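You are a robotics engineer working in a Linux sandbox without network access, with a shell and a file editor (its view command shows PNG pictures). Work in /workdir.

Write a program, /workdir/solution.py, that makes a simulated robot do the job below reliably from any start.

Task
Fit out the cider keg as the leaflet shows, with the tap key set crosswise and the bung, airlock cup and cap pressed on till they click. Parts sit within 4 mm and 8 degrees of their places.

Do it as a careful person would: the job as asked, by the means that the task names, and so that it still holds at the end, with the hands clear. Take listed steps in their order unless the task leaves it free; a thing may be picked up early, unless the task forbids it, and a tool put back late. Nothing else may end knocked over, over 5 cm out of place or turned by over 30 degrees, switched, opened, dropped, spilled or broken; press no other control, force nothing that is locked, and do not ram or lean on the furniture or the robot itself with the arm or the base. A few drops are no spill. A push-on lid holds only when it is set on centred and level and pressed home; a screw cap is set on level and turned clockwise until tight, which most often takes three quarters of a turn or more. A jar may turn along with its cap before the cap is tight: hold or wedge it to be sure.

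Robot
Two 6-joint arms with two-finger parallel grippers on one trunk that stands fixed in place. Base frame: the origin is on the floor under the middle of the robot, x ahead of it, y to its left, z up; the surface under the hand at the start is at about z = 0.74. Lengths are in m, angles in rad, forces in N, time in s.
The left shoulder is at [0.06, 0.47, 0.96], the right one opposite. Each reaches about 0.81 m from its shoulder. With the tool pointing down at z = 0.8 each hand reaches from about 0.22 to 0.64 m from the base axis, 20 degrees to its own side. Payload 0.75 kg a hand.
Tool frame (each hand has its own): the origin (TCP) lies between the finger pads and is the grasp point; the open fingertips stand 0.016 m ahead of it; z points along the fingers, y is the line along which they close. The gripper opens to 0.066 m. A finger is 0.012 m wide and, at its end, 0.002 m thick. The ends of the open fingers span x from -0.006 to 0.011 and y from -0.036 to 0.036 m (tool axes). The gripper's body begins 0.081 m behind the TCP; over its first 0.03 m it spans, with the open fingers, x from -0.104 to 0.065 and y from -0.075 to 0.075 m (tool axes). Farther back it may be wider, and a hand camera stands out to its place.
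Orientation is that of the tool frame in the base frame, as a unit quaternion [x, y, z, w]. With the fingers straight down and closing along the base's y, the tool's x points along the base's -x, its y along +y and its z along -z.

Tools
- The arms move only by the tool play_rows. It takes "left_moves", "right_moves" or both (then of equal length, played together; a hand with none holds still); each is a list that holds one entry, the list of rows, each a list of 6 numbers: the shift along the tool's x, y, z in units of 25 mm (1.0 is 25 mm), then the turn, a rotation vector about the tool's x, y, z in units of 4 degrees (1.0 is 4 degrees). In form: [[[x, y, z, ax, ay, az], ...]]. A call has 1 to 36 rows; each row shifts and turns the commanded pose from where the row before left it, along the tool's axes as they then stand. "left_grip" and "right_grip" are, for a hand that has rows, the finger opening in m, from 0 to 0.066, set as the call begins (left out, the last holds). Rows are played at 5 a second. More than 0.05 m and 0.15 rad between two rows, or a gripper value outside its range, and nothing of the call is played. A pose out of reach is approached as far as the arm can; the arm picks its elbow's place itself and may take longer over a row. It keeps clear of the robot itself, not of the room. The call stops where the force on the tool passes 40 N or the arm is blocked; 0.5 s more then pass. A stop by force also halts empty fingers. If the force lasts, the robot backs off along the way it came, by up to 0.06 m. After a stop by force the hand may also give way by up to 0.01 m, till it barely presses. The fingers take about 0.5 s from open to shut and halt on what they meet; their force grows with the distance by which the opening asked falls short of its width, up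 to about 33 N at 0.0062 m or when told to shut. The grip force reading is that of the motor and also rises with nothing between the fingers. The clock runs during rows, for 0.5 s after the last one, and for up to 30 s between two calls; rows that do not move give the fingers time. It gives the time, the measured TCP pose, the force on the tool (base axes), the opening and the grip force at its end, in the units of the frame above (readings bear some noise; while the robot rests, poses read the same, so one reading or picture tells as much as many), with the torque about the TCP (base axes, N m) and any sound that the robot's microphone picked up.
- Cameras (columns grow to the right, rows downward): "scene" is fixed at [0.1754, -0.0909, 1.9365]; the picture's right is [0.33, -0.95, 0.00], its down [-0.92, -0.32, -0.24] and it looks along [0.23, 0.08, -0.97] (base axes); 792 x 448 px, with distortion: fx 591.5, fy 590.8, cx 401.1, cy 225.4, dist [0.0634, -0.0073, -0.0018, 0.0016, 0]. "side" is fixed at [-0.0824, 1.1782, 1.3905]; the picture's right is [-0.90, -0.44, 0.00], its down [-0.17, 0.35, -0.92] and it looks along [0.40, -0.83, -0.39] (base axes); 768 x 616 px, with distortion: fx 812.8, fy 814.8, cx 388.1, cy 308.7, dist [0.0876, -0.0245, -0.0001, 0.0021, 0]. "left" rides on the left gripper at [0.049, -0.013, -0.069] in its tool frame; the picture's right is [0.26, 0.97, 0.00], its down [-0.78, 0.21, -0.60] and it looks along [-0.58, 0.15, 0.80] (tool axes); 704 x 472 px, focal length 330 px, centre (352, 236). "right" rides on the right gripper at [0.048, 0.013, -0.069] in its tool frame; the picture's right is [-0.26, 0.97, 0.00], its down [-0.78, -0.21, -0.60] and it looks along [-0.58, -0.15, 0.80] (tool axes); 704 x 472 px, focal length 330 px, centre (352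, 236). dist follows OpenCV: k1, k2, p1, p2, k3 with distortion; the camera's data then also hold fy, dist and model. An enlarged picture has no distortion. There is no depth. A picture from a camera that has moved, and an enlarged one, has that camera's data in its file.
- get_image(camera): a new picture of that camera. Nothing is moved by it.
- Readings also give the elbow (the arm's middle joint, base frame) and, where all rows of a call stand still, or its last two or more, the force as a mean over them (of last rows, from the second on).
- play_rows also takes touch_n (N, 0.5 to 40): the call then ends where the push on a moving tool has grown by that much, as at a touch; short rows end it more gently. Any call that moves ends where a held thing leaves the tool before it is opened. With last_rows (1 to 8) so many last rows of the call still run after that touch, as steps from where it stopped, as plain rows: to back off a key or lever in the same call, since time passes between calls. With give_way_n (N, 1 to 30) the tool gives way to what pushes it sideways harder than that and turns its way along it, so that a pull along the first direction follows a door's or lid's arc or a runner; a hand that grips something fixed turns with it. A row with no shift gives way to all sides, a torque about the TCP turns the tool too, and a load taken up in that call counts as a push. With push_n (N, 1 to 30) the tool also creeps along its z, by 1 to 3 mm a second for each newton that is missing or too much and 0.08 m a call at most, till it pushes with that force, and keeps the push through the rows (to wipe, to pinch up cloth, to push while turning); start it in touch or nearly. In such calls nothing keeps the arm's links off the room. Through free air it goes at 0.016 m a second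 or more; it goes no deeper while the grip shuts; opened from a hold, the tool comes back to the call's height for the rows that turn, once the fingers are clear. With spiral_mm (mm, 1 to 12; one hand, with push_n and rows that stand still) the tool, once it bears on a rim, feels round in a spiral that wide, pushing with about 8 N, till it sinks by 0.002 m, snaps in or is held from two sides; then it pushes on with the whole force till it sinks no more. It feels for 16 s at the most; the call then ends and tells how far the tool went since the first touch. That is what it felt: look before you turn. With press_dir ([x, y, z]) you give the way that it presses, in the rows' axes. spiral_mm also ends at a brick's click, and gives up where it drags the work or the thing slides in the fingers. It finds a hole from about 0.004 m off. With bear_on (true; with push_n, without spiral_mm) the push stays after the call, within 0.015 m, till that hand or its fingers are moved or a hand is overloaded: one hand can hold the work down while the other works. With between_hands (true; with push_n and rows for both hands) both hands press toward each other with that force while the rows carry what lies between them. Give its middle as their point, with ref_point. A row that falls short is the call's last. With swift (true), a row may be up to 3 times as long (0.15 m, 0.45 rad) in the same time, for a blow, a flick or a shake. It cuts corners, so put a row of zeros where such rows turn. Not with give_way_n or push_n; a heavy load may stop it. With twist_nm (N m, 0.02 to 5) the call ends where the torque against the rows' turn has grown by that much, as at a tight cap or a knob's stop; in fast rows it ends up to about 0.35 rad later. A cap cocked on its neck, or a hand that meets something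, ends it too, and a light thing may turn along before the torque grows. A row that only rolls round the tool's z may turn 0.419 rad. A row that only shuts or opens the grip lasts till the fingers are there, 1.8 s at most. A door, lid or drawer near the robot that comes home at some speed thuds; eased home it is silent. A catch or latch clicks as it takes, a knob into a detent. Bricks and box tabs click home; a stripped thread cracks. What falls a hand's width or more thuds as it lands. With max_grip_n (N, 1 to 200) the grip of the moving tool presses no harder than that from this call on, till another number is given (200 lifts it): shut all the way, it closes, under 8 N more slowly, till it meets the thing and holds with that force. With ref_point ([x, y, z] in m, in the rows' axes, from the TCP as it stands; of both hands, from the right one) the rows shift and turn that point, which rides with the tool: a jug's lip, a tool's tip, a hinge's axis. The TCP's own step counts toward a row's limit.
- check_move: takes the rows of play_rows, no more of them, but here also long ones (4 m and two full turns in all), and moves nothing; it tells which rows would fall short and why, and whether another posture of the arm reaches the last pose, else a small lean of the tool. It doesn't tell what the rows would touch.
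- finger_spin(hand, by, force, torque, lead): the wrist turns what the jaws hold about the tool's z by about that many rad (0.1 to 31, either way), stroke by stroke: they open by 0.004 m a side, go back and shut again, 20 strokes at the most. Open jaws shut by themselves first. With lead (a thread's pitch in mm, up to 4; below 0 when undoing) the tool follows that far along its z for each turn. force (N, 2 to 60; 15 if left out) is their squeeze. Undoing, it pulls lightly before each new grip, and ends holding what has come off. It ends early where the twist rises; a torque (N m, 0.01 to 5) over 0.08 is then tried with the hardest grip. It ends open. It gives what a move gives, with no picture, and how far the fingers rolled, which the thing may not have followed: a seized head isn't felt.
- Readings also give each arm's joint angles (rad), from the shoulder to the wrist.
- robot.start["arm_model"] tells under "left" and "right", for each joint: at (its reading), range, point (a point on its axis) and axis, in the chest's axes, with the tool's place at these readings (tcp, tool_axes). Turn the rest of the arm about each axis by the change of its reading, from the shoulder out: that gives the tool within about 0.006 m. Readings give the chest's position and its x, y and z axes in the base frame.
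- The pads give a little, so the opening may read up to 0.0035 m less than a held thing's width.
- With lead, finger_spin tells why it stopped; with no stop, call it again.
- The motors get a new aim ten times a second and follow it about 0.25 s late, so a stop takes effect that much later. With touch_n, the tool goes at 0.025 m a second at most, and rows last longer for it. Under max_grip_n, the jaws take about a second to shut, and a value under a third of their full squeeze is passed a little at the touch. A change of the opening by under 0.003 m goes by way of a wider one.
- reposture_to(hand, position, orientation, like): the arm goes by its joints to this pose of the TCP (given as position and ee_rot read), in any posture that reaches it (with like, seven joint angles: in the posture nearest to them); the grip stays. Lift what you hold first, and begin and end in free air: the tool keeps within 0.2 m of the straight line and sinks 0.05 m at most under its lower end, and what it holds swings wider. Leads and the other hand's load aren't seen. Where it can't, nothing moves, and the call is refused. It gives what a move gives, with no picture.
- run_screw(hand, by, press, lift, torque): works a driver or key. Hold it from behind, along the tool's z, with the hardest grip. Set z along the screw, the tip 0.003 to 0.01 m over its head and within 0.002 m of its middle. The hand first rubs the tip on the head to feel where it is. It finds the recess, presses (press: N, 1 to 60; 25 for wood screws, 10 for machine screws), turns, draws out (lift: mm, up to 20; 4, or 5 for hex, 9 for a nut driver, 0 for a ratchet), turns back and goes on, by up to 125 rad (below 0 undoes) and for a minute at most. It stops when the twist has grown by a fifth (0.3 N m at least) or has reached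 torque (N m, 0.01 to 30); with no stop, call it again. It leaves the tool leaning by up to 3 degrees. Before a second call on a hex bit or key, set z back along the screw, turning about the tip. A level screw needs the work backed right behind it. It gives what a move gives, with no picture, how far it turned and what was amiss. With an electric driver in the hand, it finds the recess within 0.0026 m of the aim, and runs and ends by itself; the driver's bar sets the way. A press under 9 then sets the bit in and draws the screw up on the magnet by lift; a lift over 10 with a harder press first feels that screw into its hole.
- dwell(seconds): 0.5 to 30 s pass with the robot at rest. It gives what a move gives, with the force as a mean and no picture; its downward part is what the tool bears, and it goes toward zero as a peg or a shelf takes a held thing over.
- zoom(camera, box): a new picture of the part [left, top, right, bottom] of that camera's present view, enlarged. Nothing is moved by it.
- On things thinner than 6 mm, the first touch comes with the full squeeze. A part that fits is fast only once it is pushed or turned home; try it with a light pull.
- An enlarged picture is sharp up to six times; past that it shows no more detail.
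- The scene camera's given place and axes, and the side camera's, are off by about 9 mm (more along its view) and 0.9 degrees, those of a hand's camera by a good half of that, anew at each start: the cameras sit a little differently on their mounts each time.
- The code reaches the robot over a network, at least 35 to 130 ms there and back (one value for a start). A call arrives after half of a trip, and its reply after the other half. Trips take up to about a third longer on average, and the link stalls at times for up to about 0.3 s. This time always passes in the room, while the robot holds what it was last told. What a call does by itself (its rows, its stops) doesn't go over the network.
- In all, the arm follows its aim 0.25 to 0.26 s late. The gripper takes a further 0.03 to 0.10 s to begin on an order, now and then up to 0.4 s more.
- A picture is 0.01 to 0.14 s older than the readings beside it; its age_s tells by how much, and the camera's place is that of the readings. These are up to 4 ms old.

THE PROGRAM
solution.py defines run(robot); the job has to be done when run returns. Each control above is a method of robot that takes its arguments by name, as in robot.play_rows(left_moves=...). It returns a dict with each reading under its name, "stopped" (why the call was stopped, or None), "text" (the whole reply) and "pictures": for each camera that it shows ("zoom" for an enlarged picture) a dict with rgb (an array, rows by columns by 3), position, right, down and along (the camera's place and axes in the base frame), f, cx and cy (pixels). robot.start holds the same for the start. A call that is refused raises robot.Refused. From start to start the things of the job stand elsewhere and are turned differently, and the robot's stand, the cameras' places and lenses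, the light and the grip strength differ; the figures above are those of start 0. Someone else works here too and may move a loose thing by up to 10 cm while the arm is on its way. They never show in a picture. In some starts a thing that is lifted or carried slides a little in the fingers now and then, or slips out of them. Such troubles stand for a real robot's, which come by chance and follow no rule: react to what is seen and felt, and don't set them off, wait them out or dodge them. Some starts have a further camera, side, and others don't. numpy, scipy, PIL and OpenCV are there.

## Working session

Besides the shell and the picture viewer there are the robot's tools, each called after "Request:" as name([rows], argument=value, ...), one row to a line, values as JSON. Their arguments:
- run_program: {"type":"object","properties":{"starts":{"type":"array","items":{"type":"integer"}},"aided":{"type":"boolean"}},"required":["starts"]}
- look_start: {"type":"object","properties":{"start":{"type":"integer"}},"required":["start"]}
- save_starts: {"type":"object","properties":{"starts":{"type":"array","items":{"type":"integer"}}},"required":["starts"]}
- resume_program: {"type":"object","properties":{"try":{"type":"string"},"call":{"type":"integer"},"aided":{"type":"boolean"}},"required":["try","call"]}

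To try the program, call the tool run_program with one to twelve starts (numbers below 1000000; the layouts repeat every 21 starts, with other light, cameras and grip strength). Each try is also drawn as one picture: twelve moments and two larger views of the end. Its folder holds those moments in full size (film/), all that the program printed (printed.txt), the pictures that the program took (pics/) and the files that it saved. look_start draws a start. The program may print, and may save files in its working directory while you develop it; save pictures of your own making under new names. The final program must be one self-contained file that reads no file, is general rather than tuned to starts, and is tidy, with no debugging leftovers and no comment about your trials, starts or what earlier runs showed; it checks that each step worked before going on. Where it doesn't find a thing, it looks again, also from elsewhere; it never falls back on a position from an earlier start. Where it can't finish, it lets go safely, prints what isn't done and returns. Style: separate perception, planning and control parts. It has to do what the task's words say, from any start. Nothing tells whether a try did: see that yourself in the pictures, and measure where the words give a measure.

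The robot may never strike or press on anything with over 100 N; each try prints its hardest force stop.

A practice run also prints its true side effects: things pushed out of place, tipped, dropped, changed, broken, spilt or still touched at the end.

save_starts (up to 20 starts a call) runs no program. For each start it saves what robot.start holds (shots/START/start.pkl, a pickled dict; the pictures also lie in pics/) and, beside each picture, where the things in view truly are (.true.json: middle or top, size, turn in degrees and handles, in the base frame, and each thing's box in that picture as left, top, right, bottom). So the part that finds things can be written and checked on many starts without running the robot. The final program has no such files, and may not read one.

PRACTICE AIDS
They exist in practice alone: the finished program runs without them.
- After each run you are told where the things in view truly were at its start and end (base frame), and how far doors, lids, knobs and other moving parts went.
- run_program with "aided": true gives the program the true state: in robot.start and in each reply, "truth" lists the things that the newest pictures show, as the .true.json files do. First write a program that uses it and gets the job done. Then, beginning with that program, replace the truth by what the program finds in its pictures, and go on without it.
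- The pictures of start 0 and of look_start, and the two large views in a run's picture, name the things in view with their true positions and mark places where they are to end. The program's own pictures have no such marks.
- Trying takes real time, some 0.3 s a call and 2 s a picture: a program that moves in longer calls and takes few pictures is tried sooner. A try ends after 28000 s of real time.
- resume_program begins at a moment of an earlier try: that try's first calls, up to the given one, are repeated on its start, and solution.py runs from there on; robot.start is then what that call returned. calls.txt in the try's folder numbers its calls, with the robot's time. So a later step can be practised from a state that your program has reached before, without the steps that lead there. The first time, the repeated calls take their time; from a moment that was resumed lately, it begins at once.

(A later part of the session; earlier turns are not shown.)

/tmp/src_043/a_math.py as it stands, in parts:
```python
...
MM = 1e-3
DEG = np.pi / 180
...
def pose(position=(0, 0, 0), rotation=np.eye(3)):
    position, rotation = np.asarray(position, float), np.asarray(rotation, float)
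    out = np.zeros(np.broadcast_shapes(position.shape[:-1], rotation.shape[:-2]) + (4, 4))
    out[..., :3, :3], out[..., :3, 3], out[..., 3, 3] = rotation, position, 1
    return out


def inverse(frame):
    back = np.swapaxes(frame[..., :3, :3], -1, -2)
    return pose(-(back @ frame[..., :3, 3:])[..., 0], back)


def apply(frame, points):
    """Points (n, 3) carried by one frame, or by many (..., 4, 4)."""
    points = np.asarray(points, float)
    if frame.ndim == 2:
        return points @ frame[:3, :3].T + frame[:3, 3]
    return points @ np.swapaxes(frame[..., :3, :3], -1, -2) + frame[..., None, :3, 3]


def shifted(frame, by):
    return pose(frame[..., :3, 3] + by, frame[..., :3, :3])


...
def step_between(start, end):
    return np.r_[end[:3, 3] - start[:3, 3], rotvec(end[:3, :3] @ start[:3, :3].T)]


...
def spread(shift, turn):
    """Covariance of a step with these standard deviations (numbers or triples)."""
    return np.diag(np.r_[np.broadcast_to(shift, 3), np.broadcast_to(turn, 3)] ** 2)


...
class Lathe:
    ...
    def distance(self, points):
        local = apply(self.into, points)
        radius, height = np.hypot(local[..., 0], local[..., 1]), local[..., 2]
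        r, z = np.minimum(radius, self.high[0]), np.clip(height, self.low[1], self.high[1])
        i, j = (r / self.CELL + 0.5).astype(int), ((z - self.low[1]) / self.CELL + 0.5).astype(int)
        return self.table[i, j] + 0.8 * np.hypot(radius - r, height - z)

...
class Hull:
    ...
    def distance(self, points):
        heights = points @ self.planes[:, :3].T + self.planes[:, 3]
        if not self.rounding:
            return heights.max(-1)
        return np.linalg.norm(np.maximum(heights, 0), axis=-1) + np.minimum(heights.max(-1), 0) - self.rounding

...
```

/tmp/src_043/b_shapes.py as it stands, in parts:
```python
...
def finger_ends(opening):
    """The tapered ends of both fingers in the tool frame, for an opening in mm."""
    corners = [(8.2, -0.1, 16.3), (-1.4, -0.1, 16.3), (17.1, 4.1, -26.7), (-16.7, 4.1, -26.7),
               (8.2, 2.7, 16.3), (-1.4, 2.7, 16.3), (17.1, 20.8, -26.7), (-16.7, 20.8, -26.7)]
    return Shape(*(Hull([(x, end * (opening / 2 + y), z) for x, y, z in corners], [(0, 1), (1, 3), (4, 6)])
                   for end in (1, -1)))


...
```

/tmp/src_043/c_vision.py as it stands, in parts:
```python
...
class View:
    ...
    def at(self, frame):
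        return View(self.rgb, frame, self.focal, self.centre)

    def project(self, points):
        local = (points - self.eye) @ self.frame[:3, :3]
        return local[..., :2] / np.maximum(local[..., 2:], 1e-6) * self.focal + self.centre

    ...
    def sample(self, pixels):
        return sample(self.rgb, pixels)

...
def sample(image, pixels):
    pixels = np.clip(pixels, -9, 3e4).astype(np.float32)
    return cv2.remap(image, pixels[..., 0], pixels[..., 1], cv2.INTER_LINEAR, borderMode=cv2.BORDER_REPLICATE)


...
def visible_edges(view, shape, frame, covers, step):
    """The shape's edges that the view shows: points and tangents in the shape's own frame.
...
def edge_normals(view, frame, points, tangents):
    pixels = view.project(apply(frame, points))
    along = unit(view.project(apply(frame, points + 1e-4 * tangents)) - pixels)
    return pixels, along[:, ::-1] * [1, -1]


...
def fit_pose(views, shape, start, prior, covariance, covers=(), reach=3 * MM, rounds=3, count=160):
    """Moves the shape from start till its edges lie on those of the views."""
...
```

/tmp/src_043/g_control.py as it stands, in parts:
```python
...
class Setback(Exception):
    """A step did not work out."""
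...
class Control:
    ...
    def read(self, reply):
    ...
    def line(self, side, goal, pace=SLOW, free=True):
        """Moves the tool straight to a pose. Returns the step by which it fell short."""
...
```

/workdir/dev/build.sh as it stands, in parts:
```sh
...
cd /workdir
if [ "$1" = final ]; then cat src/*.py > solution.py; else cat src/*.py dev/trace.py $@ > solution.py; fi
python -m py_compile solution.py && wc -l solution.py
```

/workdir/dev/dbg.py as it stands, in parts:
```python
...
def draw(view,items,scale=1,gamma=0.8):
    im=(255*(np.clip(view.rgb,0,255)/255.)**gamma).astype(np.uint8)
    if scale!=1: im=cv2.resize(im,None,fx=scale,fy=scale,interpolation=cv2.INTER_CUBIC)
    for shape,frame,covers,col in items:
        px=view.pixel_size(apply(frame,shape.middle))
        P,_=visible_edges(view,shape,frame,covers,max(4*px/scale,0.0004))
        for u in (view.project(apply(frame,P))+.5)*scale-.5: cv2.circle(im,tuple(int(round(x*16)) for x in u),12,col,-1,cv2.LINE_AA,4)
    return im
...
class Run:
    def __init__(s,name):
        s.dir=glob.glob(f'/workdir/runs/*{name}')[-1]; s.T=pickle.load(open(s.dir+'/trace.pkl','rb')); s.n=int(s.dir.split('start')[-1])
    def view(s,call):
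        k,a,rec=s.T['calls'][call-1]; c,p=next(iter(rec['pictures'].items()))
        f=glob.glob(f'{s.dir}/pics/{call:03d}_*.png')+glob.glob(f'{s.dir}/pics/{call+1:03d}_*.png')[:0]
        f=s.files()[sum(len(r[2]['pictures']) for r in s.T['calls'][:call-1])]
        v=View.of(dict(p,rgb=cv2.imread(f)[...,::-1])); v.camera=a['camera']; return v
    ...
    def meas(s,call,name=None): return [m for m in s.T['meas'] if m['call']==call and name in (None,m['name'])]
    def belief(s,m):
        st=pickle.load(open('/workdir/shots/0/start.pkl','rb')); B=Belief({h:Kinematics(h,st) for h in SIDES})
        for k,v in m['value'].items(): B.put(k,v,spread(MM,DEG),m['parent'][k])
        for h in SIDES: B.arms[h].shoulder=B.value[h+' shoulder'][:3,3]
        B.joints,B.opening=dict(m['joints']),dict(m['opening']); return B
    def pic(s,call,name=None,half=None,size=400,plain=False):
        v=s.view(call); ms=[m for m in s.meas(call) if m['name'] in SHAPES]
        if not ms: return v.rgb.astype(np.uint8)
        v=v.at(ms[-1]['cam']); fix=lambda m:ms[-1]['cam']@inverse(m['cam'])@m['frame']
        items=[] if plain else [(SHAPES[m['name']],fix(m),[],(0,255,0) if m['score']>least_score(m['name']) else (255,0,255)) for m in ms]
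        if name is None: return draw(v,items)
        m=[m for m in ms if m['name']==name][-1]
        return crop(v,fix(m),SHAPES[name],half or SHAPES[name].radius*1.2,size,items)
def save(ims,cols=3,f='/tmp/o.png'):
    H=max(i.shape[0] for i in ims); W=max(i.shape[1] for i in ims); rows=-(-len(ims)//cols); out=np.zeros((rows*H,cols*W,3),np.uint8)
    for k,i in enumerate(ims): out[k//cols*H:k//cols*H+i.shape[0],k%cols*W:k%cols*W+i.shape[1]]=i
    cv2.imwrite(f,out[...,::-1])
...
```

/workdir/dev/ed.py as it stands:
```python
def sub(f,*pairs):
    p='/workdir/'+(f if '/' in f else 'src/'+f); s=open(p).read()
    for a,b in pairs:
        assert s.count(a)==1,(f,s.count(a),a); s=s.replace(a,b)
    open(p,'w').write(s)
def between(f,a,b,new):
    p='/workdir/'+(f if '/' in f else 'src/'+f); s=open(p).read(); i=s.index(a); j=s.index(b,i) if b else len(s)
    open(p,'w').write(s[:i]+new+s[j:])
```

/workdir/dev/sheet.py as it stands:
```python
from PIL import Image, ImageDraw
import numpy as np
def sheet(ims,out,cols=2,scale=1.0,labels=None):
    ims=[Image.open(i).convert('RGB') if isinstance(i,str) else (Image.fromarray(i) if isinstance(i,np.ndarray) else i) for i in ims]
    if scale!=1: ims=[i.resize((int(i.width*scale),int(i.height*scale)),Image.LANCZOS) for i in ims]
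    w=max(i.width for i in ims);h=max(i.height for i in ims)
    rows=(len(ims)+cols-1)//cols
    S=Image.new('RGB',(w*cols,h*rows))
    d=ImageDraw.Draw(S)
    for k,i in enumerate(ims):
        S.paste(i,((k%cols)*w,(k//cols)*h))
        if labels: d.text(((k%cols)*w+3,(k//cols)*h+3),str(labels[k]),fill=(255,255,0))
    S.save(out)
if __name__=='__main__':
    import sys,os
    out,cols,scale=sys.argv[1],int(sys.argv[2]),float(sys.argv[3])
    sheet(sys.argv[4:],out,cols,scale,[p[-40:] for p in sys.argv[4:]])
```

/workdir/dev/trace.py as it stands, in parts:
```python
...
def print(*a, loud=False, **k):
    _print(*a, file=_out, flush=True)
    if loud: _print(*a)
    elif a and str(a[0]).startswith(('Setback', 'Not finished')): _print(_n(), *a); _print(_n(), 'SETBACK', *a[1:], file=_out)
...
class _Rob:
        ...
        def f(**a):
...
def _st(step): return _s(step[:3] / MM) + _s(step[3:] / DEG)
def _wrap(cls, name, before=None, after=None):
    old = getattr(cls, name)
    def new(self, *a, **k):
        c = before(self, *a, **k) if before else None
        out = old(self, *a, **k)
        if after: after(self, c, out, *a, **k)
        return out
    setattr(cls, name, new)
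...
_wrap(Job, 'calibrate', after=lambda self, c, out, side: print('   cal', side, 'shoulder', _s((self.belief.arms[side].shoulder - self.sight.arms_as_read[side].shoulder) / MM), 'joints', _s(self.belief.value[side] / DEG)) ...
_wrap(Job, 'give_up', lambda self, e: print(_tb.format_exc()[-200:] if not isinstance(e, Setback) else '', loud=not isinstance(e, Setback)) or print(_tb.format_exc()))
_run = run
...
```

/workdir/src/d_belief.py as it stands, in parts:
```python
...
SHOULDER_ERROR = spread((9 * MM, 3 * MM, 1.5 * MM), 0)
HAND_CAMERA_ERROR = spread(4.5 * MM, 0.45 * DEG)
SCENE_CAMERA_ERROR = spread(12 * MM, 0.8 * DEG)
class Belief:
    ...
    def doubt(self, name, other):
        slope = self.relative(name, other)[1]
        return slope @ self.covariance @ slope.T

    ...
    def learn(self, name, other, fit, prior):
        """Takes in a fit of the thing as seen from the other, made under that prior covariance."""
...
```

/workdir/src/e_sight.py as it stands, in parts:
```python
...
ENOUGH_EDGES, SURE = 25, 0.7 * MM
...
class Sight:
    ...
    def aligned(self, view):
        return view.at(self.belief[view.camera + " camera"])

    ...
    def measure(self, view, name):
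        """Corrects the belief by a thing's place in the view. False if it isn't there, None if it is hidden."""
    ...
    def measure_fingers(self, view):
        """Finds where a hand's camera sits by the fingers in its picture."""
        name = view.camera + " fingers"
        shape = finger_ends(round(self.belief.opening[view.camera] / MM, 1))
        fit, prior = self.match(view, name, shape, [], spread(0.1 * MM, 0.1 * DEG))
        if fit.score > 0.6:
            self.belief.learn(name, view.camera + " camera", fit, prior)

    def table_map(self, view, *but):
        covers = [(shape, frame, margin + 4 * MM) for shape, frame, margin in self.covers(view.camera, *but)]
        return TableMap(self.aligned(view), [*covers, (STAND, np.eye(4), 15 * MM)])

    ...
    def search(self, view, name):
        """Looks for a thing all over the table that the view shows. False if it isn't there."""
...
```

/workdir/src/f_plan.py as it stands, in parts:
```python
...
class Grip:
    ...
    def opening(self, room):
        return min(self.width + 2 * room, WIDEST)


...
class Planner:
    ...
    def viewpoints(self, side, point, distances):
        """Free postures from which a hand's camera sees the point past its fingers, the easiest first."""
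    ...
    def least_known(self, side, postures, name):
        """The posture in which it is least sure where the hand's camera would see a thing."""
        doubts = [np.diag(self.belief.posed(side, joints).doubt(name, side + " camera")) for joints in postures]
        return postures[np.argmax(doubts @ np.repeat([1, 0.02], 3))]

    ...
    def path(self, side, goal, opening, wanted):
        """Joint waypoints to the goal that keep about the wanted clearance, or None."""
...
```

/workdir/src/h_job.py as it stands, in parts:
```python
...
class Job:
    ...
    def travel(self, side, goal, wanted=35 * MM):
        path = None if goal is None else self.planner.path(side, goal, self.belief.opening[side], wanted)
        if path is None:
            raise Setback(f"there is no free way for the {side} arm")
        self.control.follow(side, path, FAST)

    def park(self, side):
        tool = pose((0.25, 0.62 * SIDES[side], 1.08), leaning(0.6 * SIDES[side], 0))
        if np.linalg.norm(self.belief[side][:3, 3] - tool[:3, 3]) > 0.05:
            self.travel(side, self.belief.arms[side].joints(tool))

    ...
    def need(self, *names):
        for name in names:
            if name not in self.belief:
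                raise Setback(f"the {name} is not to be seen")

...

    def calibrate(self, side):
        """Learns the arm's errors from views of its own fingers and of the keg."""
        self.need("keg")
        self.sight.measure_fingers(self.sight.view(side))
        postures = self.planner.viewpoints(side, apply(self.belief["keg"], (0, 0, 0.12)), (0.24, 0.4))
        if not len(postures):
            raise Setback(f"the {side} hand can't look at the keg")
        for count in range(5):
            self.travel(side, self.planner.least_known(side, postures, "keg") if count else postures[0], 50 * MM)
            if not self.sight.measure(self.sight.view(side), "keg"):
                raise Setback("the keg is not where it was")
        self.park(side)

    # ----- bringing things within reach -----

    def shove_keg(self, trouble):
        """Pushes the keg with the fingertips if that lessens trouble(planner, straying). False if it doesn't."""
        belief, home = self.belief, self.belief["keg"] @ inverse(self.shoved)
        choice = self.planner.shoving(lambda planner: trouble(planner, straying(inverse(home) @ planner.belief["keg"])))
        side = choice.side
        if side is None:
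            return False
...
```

View /workdir/runs/044_start76/film.png

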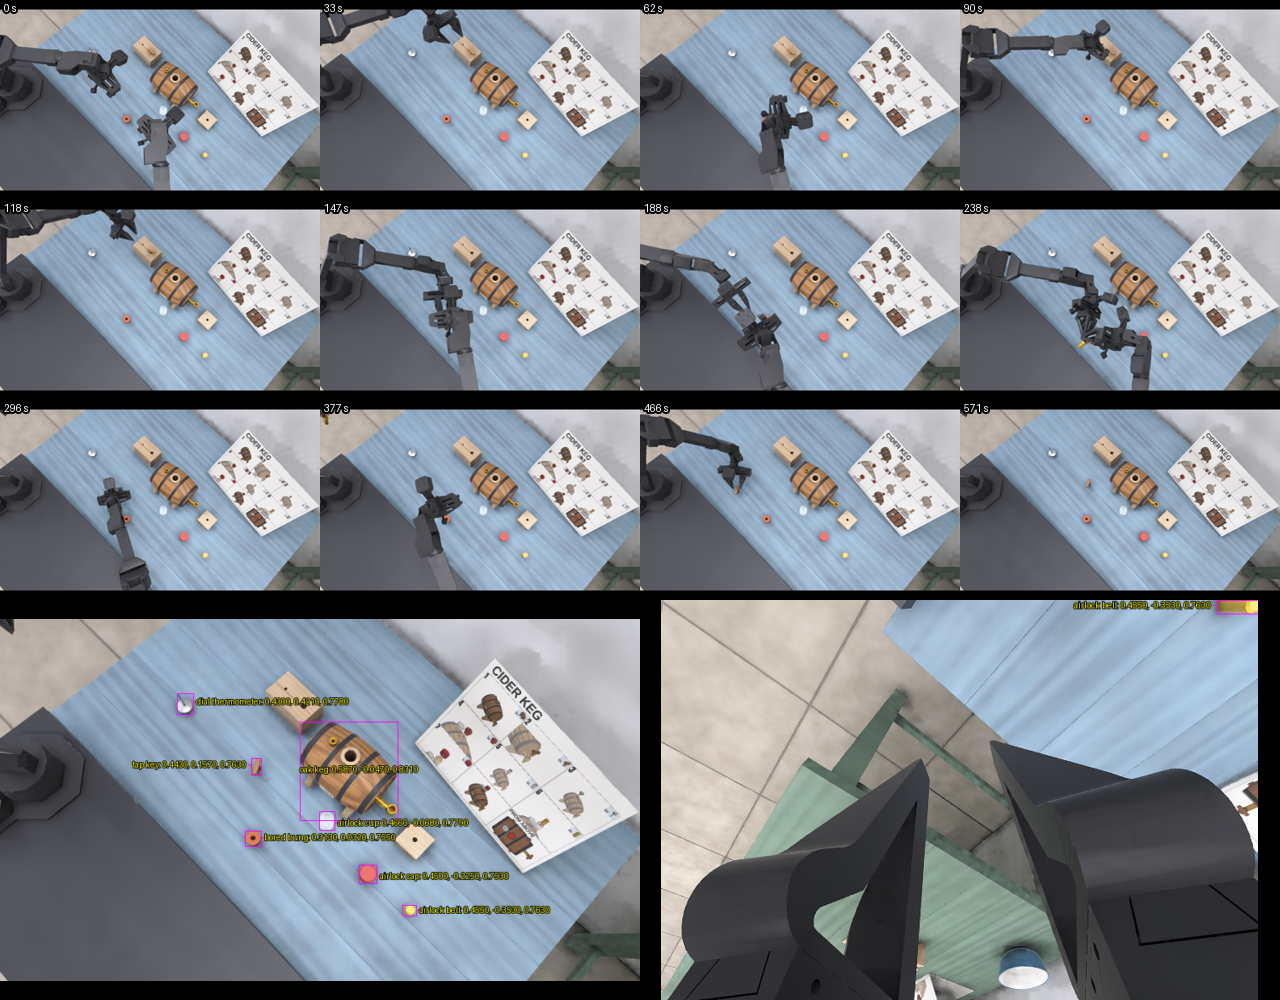

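```bash
cd /workdir; cat > /tmp/a.py <<'EOF'
exec(open('/workdir/dev/dbg.py').read())
R=Run('044_start76')
ims=[]
for call in (14,26):
    m=R.meas(call)[0]; v=R.view(call).at(m['cam'])
    sh=finger_ends(round(m['opening'][m['camera']]/MM,1))
    ims.append(draw(v,[(sh,m['frame'],[],(0,255,0)),(sh,m['expected'],[],(255,0,255))],1,0.55))
ims.append(R.pic(72)); ims.append(R.pic(36))
save(ims,2)
EOF
python3 /tmp/a.py
```

```text
(no output)
```

View /tmp/o.png

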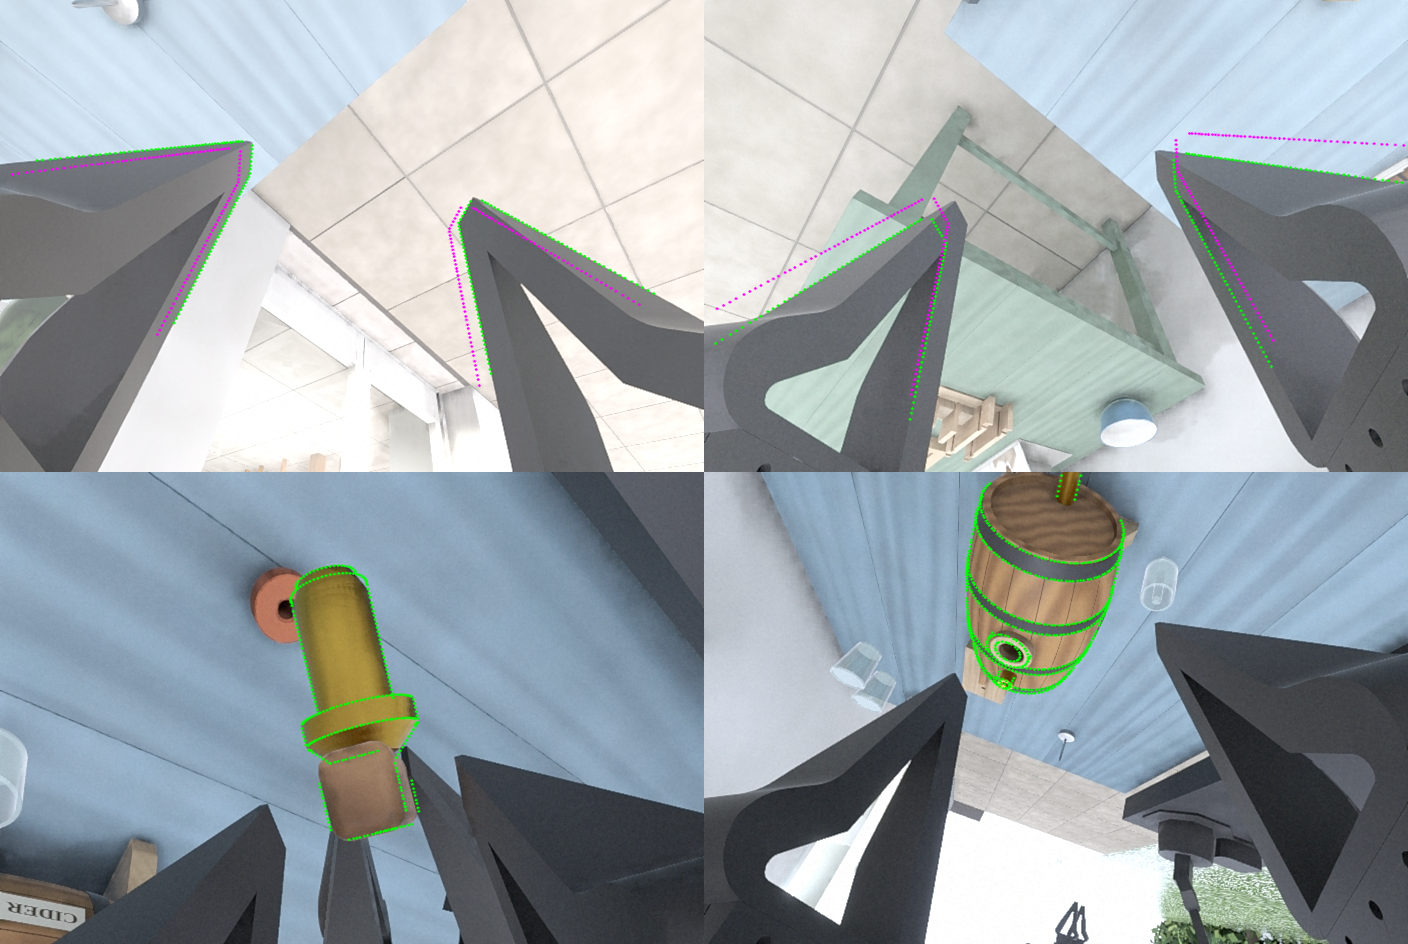

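```bash
cd /workdir; cat src/c_vision.py
```

```text
# ======================================================================================
# Perception: pictures, edge matching and pose fitting
# ======================================================================================

class View:
    """A picture without lens distortion and the pose of the camera that took it."""

    def __init__(self, rgb, frame, focal, centre):
        self.rgb, self.frame, self.focal = np.asarray(rgb, np.float32), frame, focal
        self.centre, self.size = np.array(centre, float), np.array(rgb.shape[1::-1])

    @classmethod
    def of(cls, picture):
        axes = np.array([picture["right"], picture["down"], picture["along"]]).T
        frame = pose(picture["position"], Rotation.from_matrix(axes).as_matrix())
        return cls(picture["rgb"], frame, picture["f"], (picture["cx"] - 0.5, picture["cy"] - 0.5))

    @property
    def eye(self):
        return self.frame[:3, 3]

    def at(self, frame):
        return View(self.rgb, frame, self.focal, self.centre)

    def project(self, points):
        local = (points - self.eye) @ self.frame[:3, :3]
        return local[..., :2] / np.maximum(local[..., 2:], 1e-6) * self.focal + self.centre

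    def rays(self, pixels):
        flat = (np.asarray(pixels, float) - self.centre) / self.focal
        return np.concatenate([flat, np.ones_like(flat[..., :1])], -1) @ self.frame[:3, :3].T

    def on_level(self, pixels, height):
        rays = self.rays(pixels)
        return self.eye + rays * (height - self.eye[2]) / np.minimum(rays[..., 2:], -1e-6)

    def contains(self, pixels, border=0):
        return ((pixels >= border) & (pixels <= self.size - 1 - border)).all(-1)

    def pixel_size(self, point):
        return max((point - self.eye) @ self.frame[:3, 2], 0.02) / self.focal

    def sample(self, pixels):
        return sample(self.rgb, pixels)

    def aimed(self, point, half_width, cell):
        """The picture as a camera turned to the point would have taken it, a pixel to a cell."""
        half = int(half_width / cell)
        turn = rot_between(self.frame[:3, 2], point - self.eye) @ self.frame[:3, :3]
        out = View(np.zeros((2 * half + 1, 2 * half + 1, 3)), pose(self.eye, turn),
                   np.linalg.norm(point - self.eye) / cell, (half, half))
        pixels = self.project(self.eye + out.rays(np.indices(out.size).T))
        shrink = cell / self.pixel_size(point)
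        source = cv2.GaussianBlur(self.rgb, (0, 0), 0.4 * shrink) if shrink > 1.3 else self.rgb
        out.rgb = sample(source, pixels)
        return out, self.contains(pixels, 2)


def sample(image, pixels):
    pixels = np.clip(pixels, -9, 3e4).astype(np.float32)
    return cv2.remap(image, pixels[..., 0], pixels[..., 1], cv2.INTER_LINEAR, borderMode=cv2.BORDER_REPLICATE)


BURNT = 247
RAY_STEPS = np.r_[0.8, 1.6, 2.6, np.arange(4, 30, 2.0), np.geomspace(30, 300, 24)] * MM


def hidden(points, eye, covers):
    """Which of the points lie behind one of the covers, each a (shape, pose, margin)."""
    out = np.zeros(len(points), bool)
    for shape, frame, margin in covers:
        starts, end = apply(inverse(frame), points), apply(inverse(frame), eye)
        ways, lengths = unit(end - starts), np.linalg.norm(end - starts, axis=1)
        for solid in () if shape.clear else shape.solids:
            with np.errstate(divide="ignore", invalid="ignore"):
                sides = (np.array([solid.corners.min(0) - margin, solid.corners.max(0) + margin])[:, None] - starts) / ways
            enter = np.maximum(sides.min(0).max(1), RAY_STEPS[0])
            leave = np.minimum(sides.max(0).min(1), lengths - 20 * MM)
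            rays = (enter < leave) & ~out
            if rays.any():
                trail = starts[rays] + np.linspace(enter[rays], leave[rays], 24)[..., None] * ways[rays]
                out[rays] = (solid.distance(trail) < margin).any(0)
    return out


def visible_edges(view, shape, frame, covers, step):
    """The shape's edges that the view shows: points and tangents in the shape's own frame.

    The points are a step apart at the shape's middle, and closer where it is nearer the camera.
    """
    eye = apply(inverse(frame), view.eye)
    points, tangents = shape.edges(eye, step / 3)
    ways = unit(eye - points)
    shares = np.linalg.norm(eye - shape.middle) / np.linalg.norm(eye - points, axis=1) / 3
    keep = np.diff(np.floor(np.cumsum(shares)), prepend=0) > 0
    keep &= view.contains(view.project(apply(frame, points)), 3)
    keep &= np.linalg.norm(np.cross(ways, tangents), axis=1) > 0.25
    keep[keep] = ~hidden(apply(frame, points[keep]), view.eye, covers)
    if not shape.clear:
        trail = points[keep] + RAY_STEPS[:, None, None] * ways[keep]
        keep[keep] = (shape.distance(trail, MM) > -0.25 * MM).all(0)
    return points[keep], tangents[keep]


def edge_normals(view, frame, points, tangents):
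    pixels = view.project(apply(frame, points))
    along = unit(view.project(apply(frame, points + 1e-4 * tangents)) - pixels)
    return pixels, along[:, ::-1] * [1, -1]


def find_edges(view, pixels, normals, reach, keep=4):
    """The clearest colour steps across each edge point: their offsets and strengths (0 to 1)."""
    offsets = np.arange(-np.ceil(reach) - 3, np.ceil(reach) + 3.1, 0.5)
    across = pixels[:, None] + offsets[:, None] * normals[:, None]
    along = normals[:, None, ::-1] * [1, -1]
    colour = sum(view.sample(across + slide * along) for slide in (-1.5, -0.5, 0.5, 1.5)) / 4
    colour = cv2.GaussianBlur(colour, (9, 1), 1.4)
    slope = np.linalg.norm(np.gradient(colour, 0.5, axis=1), axis=-1)
    slope[~view.contains(across, 1)] = 0
    before, here, after = slope[:, :-2], slope[:, 1:-1], slope[:, 2:]
    contrast = here / (colour.mean(-1)[:, 1:-1] + 40) * ((here > before) & (here >= after) & (before * after > 0))
    exact = offsets[1:-1] + 0.25 * (after - before) / np.maximum(2 * here - before - after, 1e-6)
    strength = contrast ** 2 / (contrast ** 2 + 0.035 ** 2)
    best = np.argsort(-contrast * np.exp(-0.5 * (offsets[1:-1] / reach) ** 2), axis=1)[:, :keep]
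    strength = np.take_along_axis(strength, best, 1)
    return np.where(strength > 0, np.take_along_axis(exact, best, 1), 0), strength


class EdgeMatch:
    """A shape's edge points in one view, with the colour steps that lie near them."""

    def __init__(self, view, shape, frame, covers, reach, count):
        self.view, self.shape, self.turn = view, shape, frame[:3, :3]
        self.pixel = view.pixel_size(apply(frame, shape.middle))
        step = max(min(shape.radius, 0.5 * view.size[1] * self.pixel) * 12 / count, 2.5 * self.pixel)
        self.points, tangents = visible_edges(view, shape, frame, covers, step)
        if len(self.points):
            pixels, normals = edge_normals(view, frame, self.points, tangents)
            lit = view.sample(pixels + np.array([-3, 0, 3])[:, None, None] * normals).min((0, 2)) < BURNT
            self.points, self.pixels, self.normals = self.points[lit], pixels[lit], normals[lit]
        if len(self.points):
            self.offsets, self.strength = find_edges(view, self.pixels, self.normals,
                                                     np.clip(reach / self.pixel, 3, 40))

    def place(self, frame):
        """The points at another pose, and their gaps to the colour steps. A round thing's spin moves none."""
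        if self.shape.round:
            frame = pose(frame[:3, 3], rot_between(self.turn[:, 2], frame[:3, 2]) @ self.turn)
        placed = apply(frame, self.points)
        return placed, self.offsets - np.sum((self.view.project(placed) - self.pixels) * self.normals, 1)[:, None]

    def residuals(self, frame, blur):
        """How far each point is from its edge (pixels), how sure that is, and the Jacobian."""
        view, (placed, gaps) = self.view, self.place(frame)
        weights = self.strength * np.exp(-0.5 * (gaps / blur) ** 2)
        total = weights.sum(1)
        local = (placed - view.eye) @ view.frame[:3, :3]
        slope = np.c_[self.normals, -np.sum(self.normals * local[:, :2], 1) / local[:, 2]]
        slope = (slope * view.focal / local[:, 2:]) @ view.frame[:3, :3].T
        jacobian = np.c_[slope, np.cross(placed - frame[:3, 3], slope)]
        return (weights * gaps).sum(1) / (total + 1e-9), total / (total + 0.15), jacobian

    def support(self, frame, tolerance):
        return (self.strength * np.exp(-0.5 * (self.place(frame)[1] / tolerance) ** 2)).max(1)


class Fit:
    """A fitted pose, its covariance, and the share of the expected edges that were found."""

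    def __init__(self, frame, covariance, score, count):
        self.frame, self.covariance, self.score, self.count = frame, covariance, score, count


def fit_pose(views, shape, start, prior, covariance, covers=(), reach=3 * MM, rounds=3, count=160):
    """Moves the shape from start till its edges lie on those of the views."""
    frame, stiffness = start, np.linalg.inv(covariance)
    for turn in range(rounds):
        width = reach * 0.45 ** turn
        matches = [EdgeMatch(view, shape, frame, covers, 1.5 * width, count) for view in views]
        matches = [match for match in matches if len(match.points) > 3]
        if not matches:
            return Fit(start, covariance, 0.0, 0)
        for share in (0.6, 0.5, 0.4, 0.3, 0.25, 0.2, 0.2):
            normal, pull = stiffness.copy(), stiffness @ step_between(frame, prior)
            for match in matches:
                blur = max(share * width / match.pixel, 0.7)
                gaps, weights, jacobian = match.residuals(frame, blur)
                weighted = jacobian.T * weights / (blur ** 2 + 0.5) / max(1.0, len(gaps) / 40)
                normal += weighted @ jacobian
                pull += weighted @ gaps
            frame = nudged(frame, np.linalg.solve(normal, pull))
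    support = np.concatenate([match.support(frame, max(1.0, 0.3 * MM / match.pixel)) for match in matches])
    return Fit(frame, np.linalg.inv(normal), support.mean(), len(support))


def edge_maps(rgb, directions=8):
    """For each direction, how clearly the picture has an edge with that normal (0 to 1)."""
    smooth = cv2.GaussianBlur(rgb, (0, 0), 0.8)
    scale = 1 / (8 * (smooth.mean(-1) + 40))
    dx, dy = cv2.Sobel(smooth, cv2.CV_32F, 1, 0), cv2.Sobel(smooth, cv2.CV_32F, 0, 1)
    xx, xy, yy = ((a * b).sum(-1) * scale ** 2 for a, b in ((dx, dx), (dx, dy), (dy, dy)))
    energy = xx + yy + 1e-9
    maps = []
    for turn in np.arange(directions) * np.pi / directions:
        cos, sin = float(np.cos(turn)), float(np.sin(turn))
        aligned = (xx * cos * cos + 2 * xy * cos * sin + yy * sin * sin) / energy
        maps.append(energy / (energy + 0.04 ** 2) * (aligned ** 4 - 0.27))
    return maps


def slide_template(maps, pixels, kinds, reach):
    """The mean of maps[kind] under the pixels, for every shift of up to reach pixels."""
    total, size = np.zeros((2 * reach + 1,) * 2, np.float32), 2 * reach + 1
    count = 0
    for (x, y), kind in zip(np.round(pixels).astype(int) - reach, kinds):
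        if min(x, y) >= 0 and max(x, y) + size <= len(maps[kind]):
            total += maps[kind][y:y + size, x:x + size]
            count += 1
    return total / max(count, 1)


def scan(view, shape, frames, reach, cell, covers=(), keep=3):
    """Slides the shape, in each of the poses, across the view by up to reach.

    Returns the best places as (score, pose); each pose is swung about the camera.
    """
    middle = apply(frames[0], shape.middle)
    distance = np.linalg.norm(middle - view.eye)
    aimed, valid = view.aimed(middle, reach + min(1.25 * shape.radius, 0.9 * distance) + 2 * cell, cell)
    maps, steps = [m * valid for m in edge_maps(aimed.rgb)], int(reach / cell)
    found = []
    for frame in frames:
        points, tangents = visible_edges(view, shape, frame, covers, max(2 * cell, shape.radius / 16))
        if len(points) < 8:
            continue
        pixels, normals = edge_normals(aimed, frame, points, tangents)
        kinds = np.round(np.arctan2(normals[:, 1], normals[:, 0]) * len(maps) / np.pi).astype(int) % len(maps)
        score = slide_template(maps, pixels, kinds, steps)
        peaks = np.argwhere(score >= cv2.dilate(score, np.ones((7, 7))))
        for y, x in peaks[np.argsort(-score[tuple(peaks.T)])[:keep]]:
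            swing = rot_between(middle - view.eye, aimed.rays(aimed.centre + (x - steps, y - steps)))
            found.append((score[y, x], pose(view.eye, swing) @ shifted(frame, -view.eye)))
    return sorted(found, key=lambda item: -item[0])[:keep]
```

```bash
cd /workdir; cat > /tmp/e3.py <<'EOF'
exec(open('/workdir/dev/ed.py').read())
between('e_sight.py','    def measure_fingers(','    def table_map(','''    def measure_fingers(self, view):
        """Finds where a hand's camera sits by the fingers in its picture. False if they don't show well."""
        name, camera = view.camera + " fingers", view.camera + " camera"
        shape, expected = finger_ends(round(self.belief.opening[view.camera] / MM, 1)), self.belief[name]
        prior = self.belief.doubt(name, camera) + spread(0.1 * MM, 0.1 * DEG)
        starts = [expected @ pose(np.array(shift) * MM) for shift in itertools.product((0, -6, 6, -12, 12), repeat=3)
                  if np.linalg.norm(shift) < 17]
        fits = [fit_pose([self.aligned(view)], shape, start, expected, prior, reach=3 * MM) for start in starts]
        fit = max(fits, key=lambda fit: fit.score * min(fit.count / ENOUGH_EDGES, 1))
        if fit.score > 0.85:
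            self.belief.learn(name, camera, fit, prior)
        return fit.score > 0.85

''')
EOF
python3 /tmp/e3.py; cat > /tmp/a.py <<'EOF'
exec(open('/workdir/dev/dbg.py').read())
import os
seen=set()
for d in sorted(glob.glob('/workdir/runs/04*_start*')+glob.glob('/workdir/runs/03[5-9]*_start*'),reverse=True):
    n=int(d.split('start')[-1])
    if n in seen or not os.path.exists(d+'/trace.pkl'): continue
    R=Run(d.split('/')[-1]); ms=[m for m in R.T['meas'] if 'fingers' in m['name']][:2]
    if len(ms)<2: continue
    seen.add(n); line=f'{n:3d}'
    for m in ms:
        v=R.view(m['call']).at(m['cam']); shape=finger_ends(round(m['opening'][m['camera']]/MM,1)); e=m['expected']; prior=m['prior']; t=time.time()
        starts=[e@pose(np.array(s)*MM) for s in itertools.product((0,-6,6,-12,12),repeat=3) if np.linalg.norm(s)<17]
        fits=[fit_pose([v],shape,s,e,prior,reach=3*MM) for s in starts]
        fits.sort(key=lambda f:-f.score*min(f.count/25,1)); b=fits[0]
        far=[f for f in fits if np.linalg.norm(f.frame[:3,3]-b.frame[:3,3])>1.5*MM]
        line+=f' | old {m["score"]:.2f} new {b.score:.2f} d{(inverse(e)@b.frame)[:3,3]/MM} chg {np.linalg.norm(b.frame[:3,3]-m["frame"][:3,3])/MM:.1f} hits {len(fits)-len(far)} next {far[0].score:.2f} {time.time()-t:.1f}s'
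    print(line.replace('  ',' '))
EOF
python3 /tmp/a.py
```

```text
 76 | old 1.00 new 1.00 d[2.16 2.65 1.5 ] chg 0.0 hits 6 next 0.88 0.8s | old 0.79 new 0.84 d[-5.62 -4.46 2.15] chg 6.5 hits 1 next 0.79 0.9s
 82 | old 0.99 new 0.99 d[-3.74 -1.87 2.9 ] chg 0.0 hits 5 next 0.86 0.8s | old 0.99 new 0.99 d[ 1.42 -1.15 -2.43] chg 0.0 hits 6 next 0.84 0.8s
 80 | old 0.99 new 0.99 d[ -3.2 -10.24  0.13] chg 0.0 hits 2 next 0.86 0.8s | old 0.98 new 0.98 d[ 3.49 -3.17 -1.31] chg 0.0 hits 1 next 0.81 0.8s
 78 | old 0.99 new 0.99 d[-0.7  1.77 -1.74] chg 0.0 hits 8 next 0.88 0.7s | old 0.99 new 0.99 d[ 2.01 -3.61 -4.86] chg 0.0 hits 5 next 0.82 0.7s
 74 | old 0.99 new 0.99 d[ 1.4 -1.52 0.89] chg 0.0 hits 3 next 0.90 0.8s | old 0.98 new 0.98 d[ 0.29 -0.18 -4.3 ] chg 0.0 hits 5 next 0.72 0.9s
 72 | old 0.99 new 0.99 d[ 2.75 1.89 -0.26] chg 0.0 hits 2 next 0.89 0.7s | old 0.99 new 0.99 d[-2.49 1.04 2.18] chg 0.0 hits 5 next 0.84 0.8s
 71 | old 0.99 new 0.99 d[ 0.73 -1.53 -6.2 ] chg 0.0 hits 3 next 0.78 0.8s | old 0.96 new 0.97 d[ 6.8 -0.75 -4.85] chg 0.0 hits 5 next 0.69 0.8s
 69 | old 0.69 new 0.99 d[12.05 -2.25 -1.2 ] chg 1.3 hits 5 next 0.90 0.7s | old 0.99 new 0.99 d[ 6.12 -0.01 -2.75] chg 0.0 hits 5 next 0.79 0.7s
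 68 | old 0.99 new 0.99 d[-3.51 3.27 5.61] chg 0.0 hits 3 next 0.88 0.8s | old 0.97 new 0.97 d[-1.46 0.97 -0.22] chg 0.0 hits 4 next 0.77 0.9s
 67 | old 0.99 new 0.99 d[ 2.99 4.06 -1.14] chg 0.0 hits 5 next 0.89 0.8s | old 0.97 new 0.97 d[ 2.8 -2.33 1.14] chg 0.0 hits 4 next 0.85 0.8s
 65 | old 0.99 new 0.99 d[-1.22 -3.36 3.33] chg 0.0 hits 6 next 0.86 0.8s | old 0.97 new 0.97 d[ 1.98 2.11 -1.03] chg 0.0 hits 3 next 0.85 0.8s
 63 | old 0.99 new 0.99 d[ 1.32 -0.03 6.43] chg 0.0 hits 6 next 0.89 0.7s | old 0.99 new 0.99 d[1.19 2.65 7.24] chg 0.0 hits 2 next 0.87 0.7s
 43 | old 0.99 new 0.99 d[-1.69 -0.7  3.5 ] chg 0.0 hits 4 next 0.89 0.8s | old 0.76 new 0.99 d[10.92 -3.56 -6.02] chg 7.7 hits 2 next 0.85 0.7s
 47 | old 0.99 new 0.99 d[-0.14 2.55 -2.42] chg 0.0 hits 9 next 0.91 0.8s | old 0.99 new 0.99 d[-5.71 1.49 4.71] chg 0.0 hits 4 next 0.86 0.8s
 41 | old 0.99 new 0.99 d[-3.76 0.37 -0.56] chg 0.0 hits 6 next 0.71 0.8s | old 0.99 new 0.99 d[ 0.54 3.33 -1.19] chg 0.0 hits 8 next 0.87 0.8s
 38 | old 0.99 new 0.99 d[-0.06 -0.98 -0.71] chg 0.0 hits 6 next 0.88 0.9s | old 0.85 new 0.96 d[-5.58 -1.18 13.16] chg 8.6 hits 1 next 0.86 0.9s
 34 | old 0.99 new 0.99 d[-3.64 3.64 -2.85] chg 0.0 hits 5 next 0.84 0.9s | old 0.98 new 0.98 d[-3.82 -5.57 4.94] chg 0.0 hits 4 next 0.85 0.8sTraceback (most recent call last):
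  File "/tmp/a.py", line 16, in <module>
    line+=f' | old {m["score"]:.2f} new {b.score:.2f} d{(inverse(e)@b.frame)[:3,3]/MM} chg {np.linalg.norm(b.frame[:3,3]-m["frame"][:3,3])/MM:.1f} hits {len(fits)-len(far)} next {far[0].score:.2f} {time.time()-t:.1f}s'
                                                                                                                                                                                   ~~~^^^
IndexError: list index out of range
```

```bash
cd /workdir; cat > /tmp/e3.py <<'EOF'
exec(open('/workdir/dev/ed.py').read())
s=open('/workdir/src/c_vision.py').read()
s+='''

def silhouettes(view, shape, frame, reach, keep=5):
    """The poses within reach at which a shape of convex solids shows darkest against what is round it."""
    points, tangents = visible_edges(view, shape, frame, [], 3 * MM)
    pixels, normals = edge_normals(view, frame, points, tangents)
    owners = np.argmin([solid.distance(points) for solid in shape.solids], 0)
    middles = view.project(apply(frame, [solid.points.mean(0) for solid in shape.solids]))
    outward = 5 * normals * np.sign(np.sum((pixels - middles[owners]) * normals, 1))[:, None]
    light = cv2.GaussianBlur(np.log(view.rgb.mean(-1) + 20), (0, 0), 2)
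    steps, found = np.arange(-reach, reach, 0.8 * MM), []
    for depth in steps[::2]:
        shifts = np.array(list(itertools.product(steps, steps, [depth]))) @ view.frame[:3, :3].T
        moved = view.project(apply(frame, points) + shifts[:, None])
        contrast = np.tanh(2 * (sample(light, moved + outward) - sample(light, moved - outward))).mean(1)
        found.append((contrast.max(), shifted(frame, shifts[contrast.argmax()])))
    return [frame for _, frame in sorted(found, key=lambda item: -item[0])[:keep]]
'''
open('/workdir/src/c_vision.py','w').write(s)
between('e_sight.py','        starts = [expected @ pose(np.array(shift)','        if fit.score > 0.85:','''        view = self.aligned(view)
        fit = max((fit_pose([view], shape, start, expected, prior, reach=1.5 * MM)
                   for start in silhouettes(view, shape, expected, 20 * MM)), key=lambda fit: fit.score)
''')
EOF
python3 /tmp/e3.py; cat > /tmp/a.py <<'EOF'
exec(open('/workdir/dev/dbg.py').read())
import os
seen=set(); rows=[]; T=0
for d in sorted(glob.glob('/workdir/runs/0[234]*_start*'),reverse=True):
    n=int(d.split('start')[-1])
    if n in seen or not os.path.exists(d+'/trace.pkl'): continue
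    R=Run(d.split('/')[-1]); ms=[m for m in R.T['meas'] if 'fingers' in m['name']][:2]
    if len(ms)<2: continue
    seen.add(n)
    for m in ms:
        v=R.view(m['call']).at(m['cam']); shape=finger_ends(round(m['opening'][m['camera']]/MM,1)); e=m['expected']; prior=m['prior']; t=time.time()
        starts=silhouettes(v,shape,e,20*MM)
        fits=[fit_pose([v],shape,s,e,prior,reach=1.5*MM) for s in starts]; T=time.time()-t
        b=max(fits,key=lambda f:f.score); hits=sum(np.linalg.norm(f.frame[:3,3]-b.frame[:3,3])<1*MM for f in fits)
        chg=np.linalg.norm(b.frame[:3,3]-m["frame"][:3,3])/MM; dd=(inverse(e)@b.frame)[:3,3]/MM; rows.append((b.score,hits,*dd))
        if chg>0.5 or b.score<0.96 or hits<3: print(n,m['camera'],f'old {m["score"]:.2f} new {b.score:.2f} n{b.count} d{dd} chg {chg:.1f} hits {hits}')
rows=np.array(rows); print(len(rows),rows.min(0),rows.mean(0),rows.std(0),T)
EOF
python3 /tmp/a.py
```

```text
76 right old 0.79 new 0.98 n40 d[-10.65  -2.13  15.6 ] chg 20.2 hits 5
69 left old 0.69 new 0.99 n42 d[12.05 -2.25 -1.2 ] chg 1.3 hits 5
43 right old 0.76 new 0.99 n44 d[10.92 -3.56 -6.02] chg 7.7 hits 5
38 right old 0.85 new 0.96 n40 d[-5.58 -1.18 13.16] chg 8.6 hits 5
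21 right old 0.94 new 0.94 n40 d[-5.32 -5.59  4.04] chg 0.0 hits 3
15 right old 0.66 new 0.99 n40 d[-11.16   1.17   6.21] chg 13.6 hits 5
12 right old 0.58 new 0.97 n43 d[13.95  1.4  -9.54] chg 19.8 hits 5
0 right old 0.95 new 0.96 n40 d[-3.4  -0.86  0.3 ] chg 0.0 hits 5
86 [  0.94   3.   -11.16 -10.24  -9.72] [0.98 4.97 0.38 0.06 0.07] [0.01 0.24 4.37 2.91 4.39] 0.38931751251220703
```

```bash
cd /workdir; cat > /tmp/e4.py <<'EOF'
exec(open('/workdir/dev/ed.py').read())
sub('e_sight.py',('silhouettes(view, shape, expected, 20 * MM)','silhouettes(view, shape, expected, 26 * MM)'),
 ('        if fit.score > 0.85:\n','        if fit.score > 0.88:\n'),('        return fit.score > 0.85\n','        return fit.score > 0.88\n'))
sub('d_belief.py',('spread(4.5 * MM, 0.45 * DEG)','spread(7 * MM, 0.55 * DEG)'))
between('h_job.py','    def calibrate(','    # ----- bringing things within reach','''    def calibrate(self, side):
        """Learns the arm's errors from views of its own fingers and of the keg."""
        self.need("keg")
        mounted = self.sight.measure_fingers(self.sight.view(side))
        postures = self.planner.viewpoints(side, apply(self.belief["keg"], (0, 0, 0.12)), (0.24, 0.4))
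        if not len(postures):
            raise Setback(f"the {side} hand can't look at the keg")
        for count in range(5):
            self.travel(side, self.planner.least_known(side, postures, "keg") if count else postures[0], 50 * MM)
            view = self.sight.view(side)
            mounted = mounted or self.sight.measure_fingers(view)
            if not self.sight.measure(view, "keg"):
                raise Setback("the keg is not where it was")
        self.park(side)
        if not mounted:
            raise Setback(f"the {side} camera doesn't show its fingers")

''')
sub('dev/trace.py',("_wrap(Job, 'give_up',","_wrap(Sight, 'measure_fingers', after=lambda self, c, out, view: print('   fingers', view.camera, out, _st(step_between(self.mounts[view.camera], self.belief.value[view.camera + ' camera']))))\n_wrap(Job, 'give_up',"))
EOF
python3 /tmp/e4.py && dev/build.sh
dev/ctx.sh 043_start71 "SETBACK the cup is stuck" 20 1 120
```

```text
2393 solution.py
      cup in seat: [-2.0 1.8 40.2] tilt [-0.1 -0.1] sd [0.4 0.4 0.4]
#252 t=404 ENTER right cup
   #253 move r 14mm short[-0.4 -0.0 1.9][0.3 -0.1 -0.1] F[2.7 1.5 4.0]
   #254 move r 10mm short[-1.1 -1.2 -2.7][-0.2 0.2 -0.0] F[11.3 11.2 2.1]
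   #255 see r/keg 0.79 n51 d[-0.0 -0.4 0.2][-0.0 -0.1 0.1] sd[0.6 0.5 0.5]
   #255 see r/bung 0.51 n49 d[-0.4 -0.2 0.2][0.0 -0.2 0.0] sd[0.5 0.5 0.5]
   #255 see r/cup 0.50 n165 d[0.9 0.5 -0.2][0.1 -0.2 -0.0] sd[2.7 2.6 2.0]
   #256 see l/keg 0.82 n113 d[0.4 0.3 -0.0][0.0 0.1 0.1] sd[0.6 0.6 0.5]
   #256 see l/bung 0.82 n78 d[0.3 0.1 0.1][-0.1 0.1 -0.0] sd[0.5 0.6 0.5]
   #256 see l/cup 0.67 n84 d[-1.9 -0.9 0.6][-0.0 0.1 0.0] sd[0.6 0.6 0.6]
      cup in seat: [1.3 -1.1 16.7] tilt [-0.1 0.2] sd [0.4 0.4 0.3]
   #257 move r 9mm short[-0.8 -0.0 -7.3][-0.7 0.6 0.1] F[10.8 12.3 1.1]
   #258 see r/keg 0.74 n51 d[-0.0 -0.0 0.1][0.0 -0.0 0.0] sd[0.5 0.5 0.5]
   #258 see r/bung 0.50 n51 d[-0.5 -0.2 0.1][0.1 -0.1 0.0] sd[0.5 0.5 0.5]
   #258 see r/cup 0.38 n156 d[0.4 0.7 -0.2][0.3 -0.0 0.0] sd[2.7 2.6 2.0]
   #259 see l/keg 0.83 n112 d[0.3 0.2 0.0][-0.0 0.1 0.0] sd[0.5 0.6 0.5]
   #259 see l/bung 0.79 n78 d[0.4 0.1 0.1][-0.1 0.0 -0.0] sd[0.5 0.6 0.5]
   #259 see l/cup 0.74 n84 d[-1.4 -1.1 0.2][-0.3 0.5 -0.0] sd[2.7 2.7 2.1]
      cup in seat: [-0.0 -0.0 15.7] tilt [-0.3 0.0] sd [0.5 0.7 0.5]
#259 SETBACK the cup is stuck
#259 t=409 GET_CLEAR
```

Request:
run_program(starts=[76,43])

```text
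start 76: the program ran to its end; ended at 596 s after 411 calls; force stops 0; side effects: none; picture: runs/045_start76/film.png
truly, at the start (base frame, m): oak keg middle [0.587, -0.047, 0.831], turned -87.0 degrees; tap key middle [0.633, 0.181, 0.811], turned -91.0 degrees; dial thermometer middle [0.43, 0.421, 0.778], turned -91.0 degrees; airlock bell middle [0.455, -0.353, 0.763], turned -5.0 degrees; bored bung middle [0.313, 0.032, 0.755], turned 154.0 degrees; airlock cup middle [0.466, -0.068, 0.779], turned -3.0 degrees; airlock cap middle [0.45, -0.225, 0.753], turned 49.0 degrees; low fitting block middle [0.59, -0.25, 0.754], turned -90.0 degrees; tall fitting block middle [0.634, 0.214, 0.776], turned -91.0 degrees
truly, at the end (base frame, m): oak keg middle [0.587, -0.047, 0.831], turned -87.0 degrees; tap key middle [0.592, -0.161, 0.815], turned -177.0 degrees; dial thermometer middle [0.583, 0.032, 0.901], turned -117.0 degrees; airlock bell middle [0.586, -0.02, 0.973], turned 123.0 degrees; bored bung middle [0.585, -0.02, 0.918], turned 97.0 degrees; airlock cup middle [0.585, -0.02, 0.951], turned 42.0 degrees; airlock cap middle [0.585, -0.019, 0.99], turned -23.0 degrees
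real 513 s cpu 42 s calls 411 pics 205

start 43: the program ran to its end; ended at 507 s after 325 calls; force stops 0; side effects: none; picture: runs/045_start43/film.png
truly, at the start (base frame, m): oak keg middle [0.389, 0.052, 0.831], turned -133.0 degrees; tap key middle [0.619, 0.217, 0.811], turned -115.0 degrees; dial thermometer middle [0.656, 0.155, 0.778], turned 153.0 degrees; airlock bell middle [0.573, -0.348, 0.763], turned 146.0 degrees; bored bung middle [0.393, 0.358, 0.755], turned 50.0 degrees; airlock cup middle [0.626, 0.025, 0.779], turned -132.0 degrees; airlock cap middle [0.457, -0.339, 0.753], turned -56.0 degrees; low fitting block middle [0.54, -0.2, 0.754], turned -90.0 degrees
truly, at the end (base frame, m): oak keg middle [0.389, 0.052, 0.831], turned -133.0 degrees; tap key middle [0.31, -0.031, 0.815], turned -44.0 degrees; dial thermometer middle [0.666, 0.164, 0.752], turned 159.0 degrees; airlock bell middle [0.573, -0.348, 0.763], turned 146.0 degrees; bored bung middle [0.393, 0.358, 0.755], turned 50.0 degrees; airlock cup middle [0.626, 0.025, 0.779], turned -132.0 degrees; airlock cap middle [0.457, -0.339, 0.753], turned -56.0 degrees
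#130 Setback: the thermometer can't be taken
#143 Setback: the thermometer can't be taken
#169 Setback: the thermometer can't be taken
#191 Setback: the thermometer can't be taken
#231 Setback: the thermometer is not where it was
#255 Setback: the thermometer can't be taken
#285 Setback: the thermometer can't be taken
#323 Setback: the thermometer is not to be seen
#325 Not finished (too many setbacks): the thermometer is not fitted; the bung is not fitted; the cup is not fitted; the bell is not fitted; the cap is not fitted
real 417 s cpu 67 s calls 325 pics 192
```

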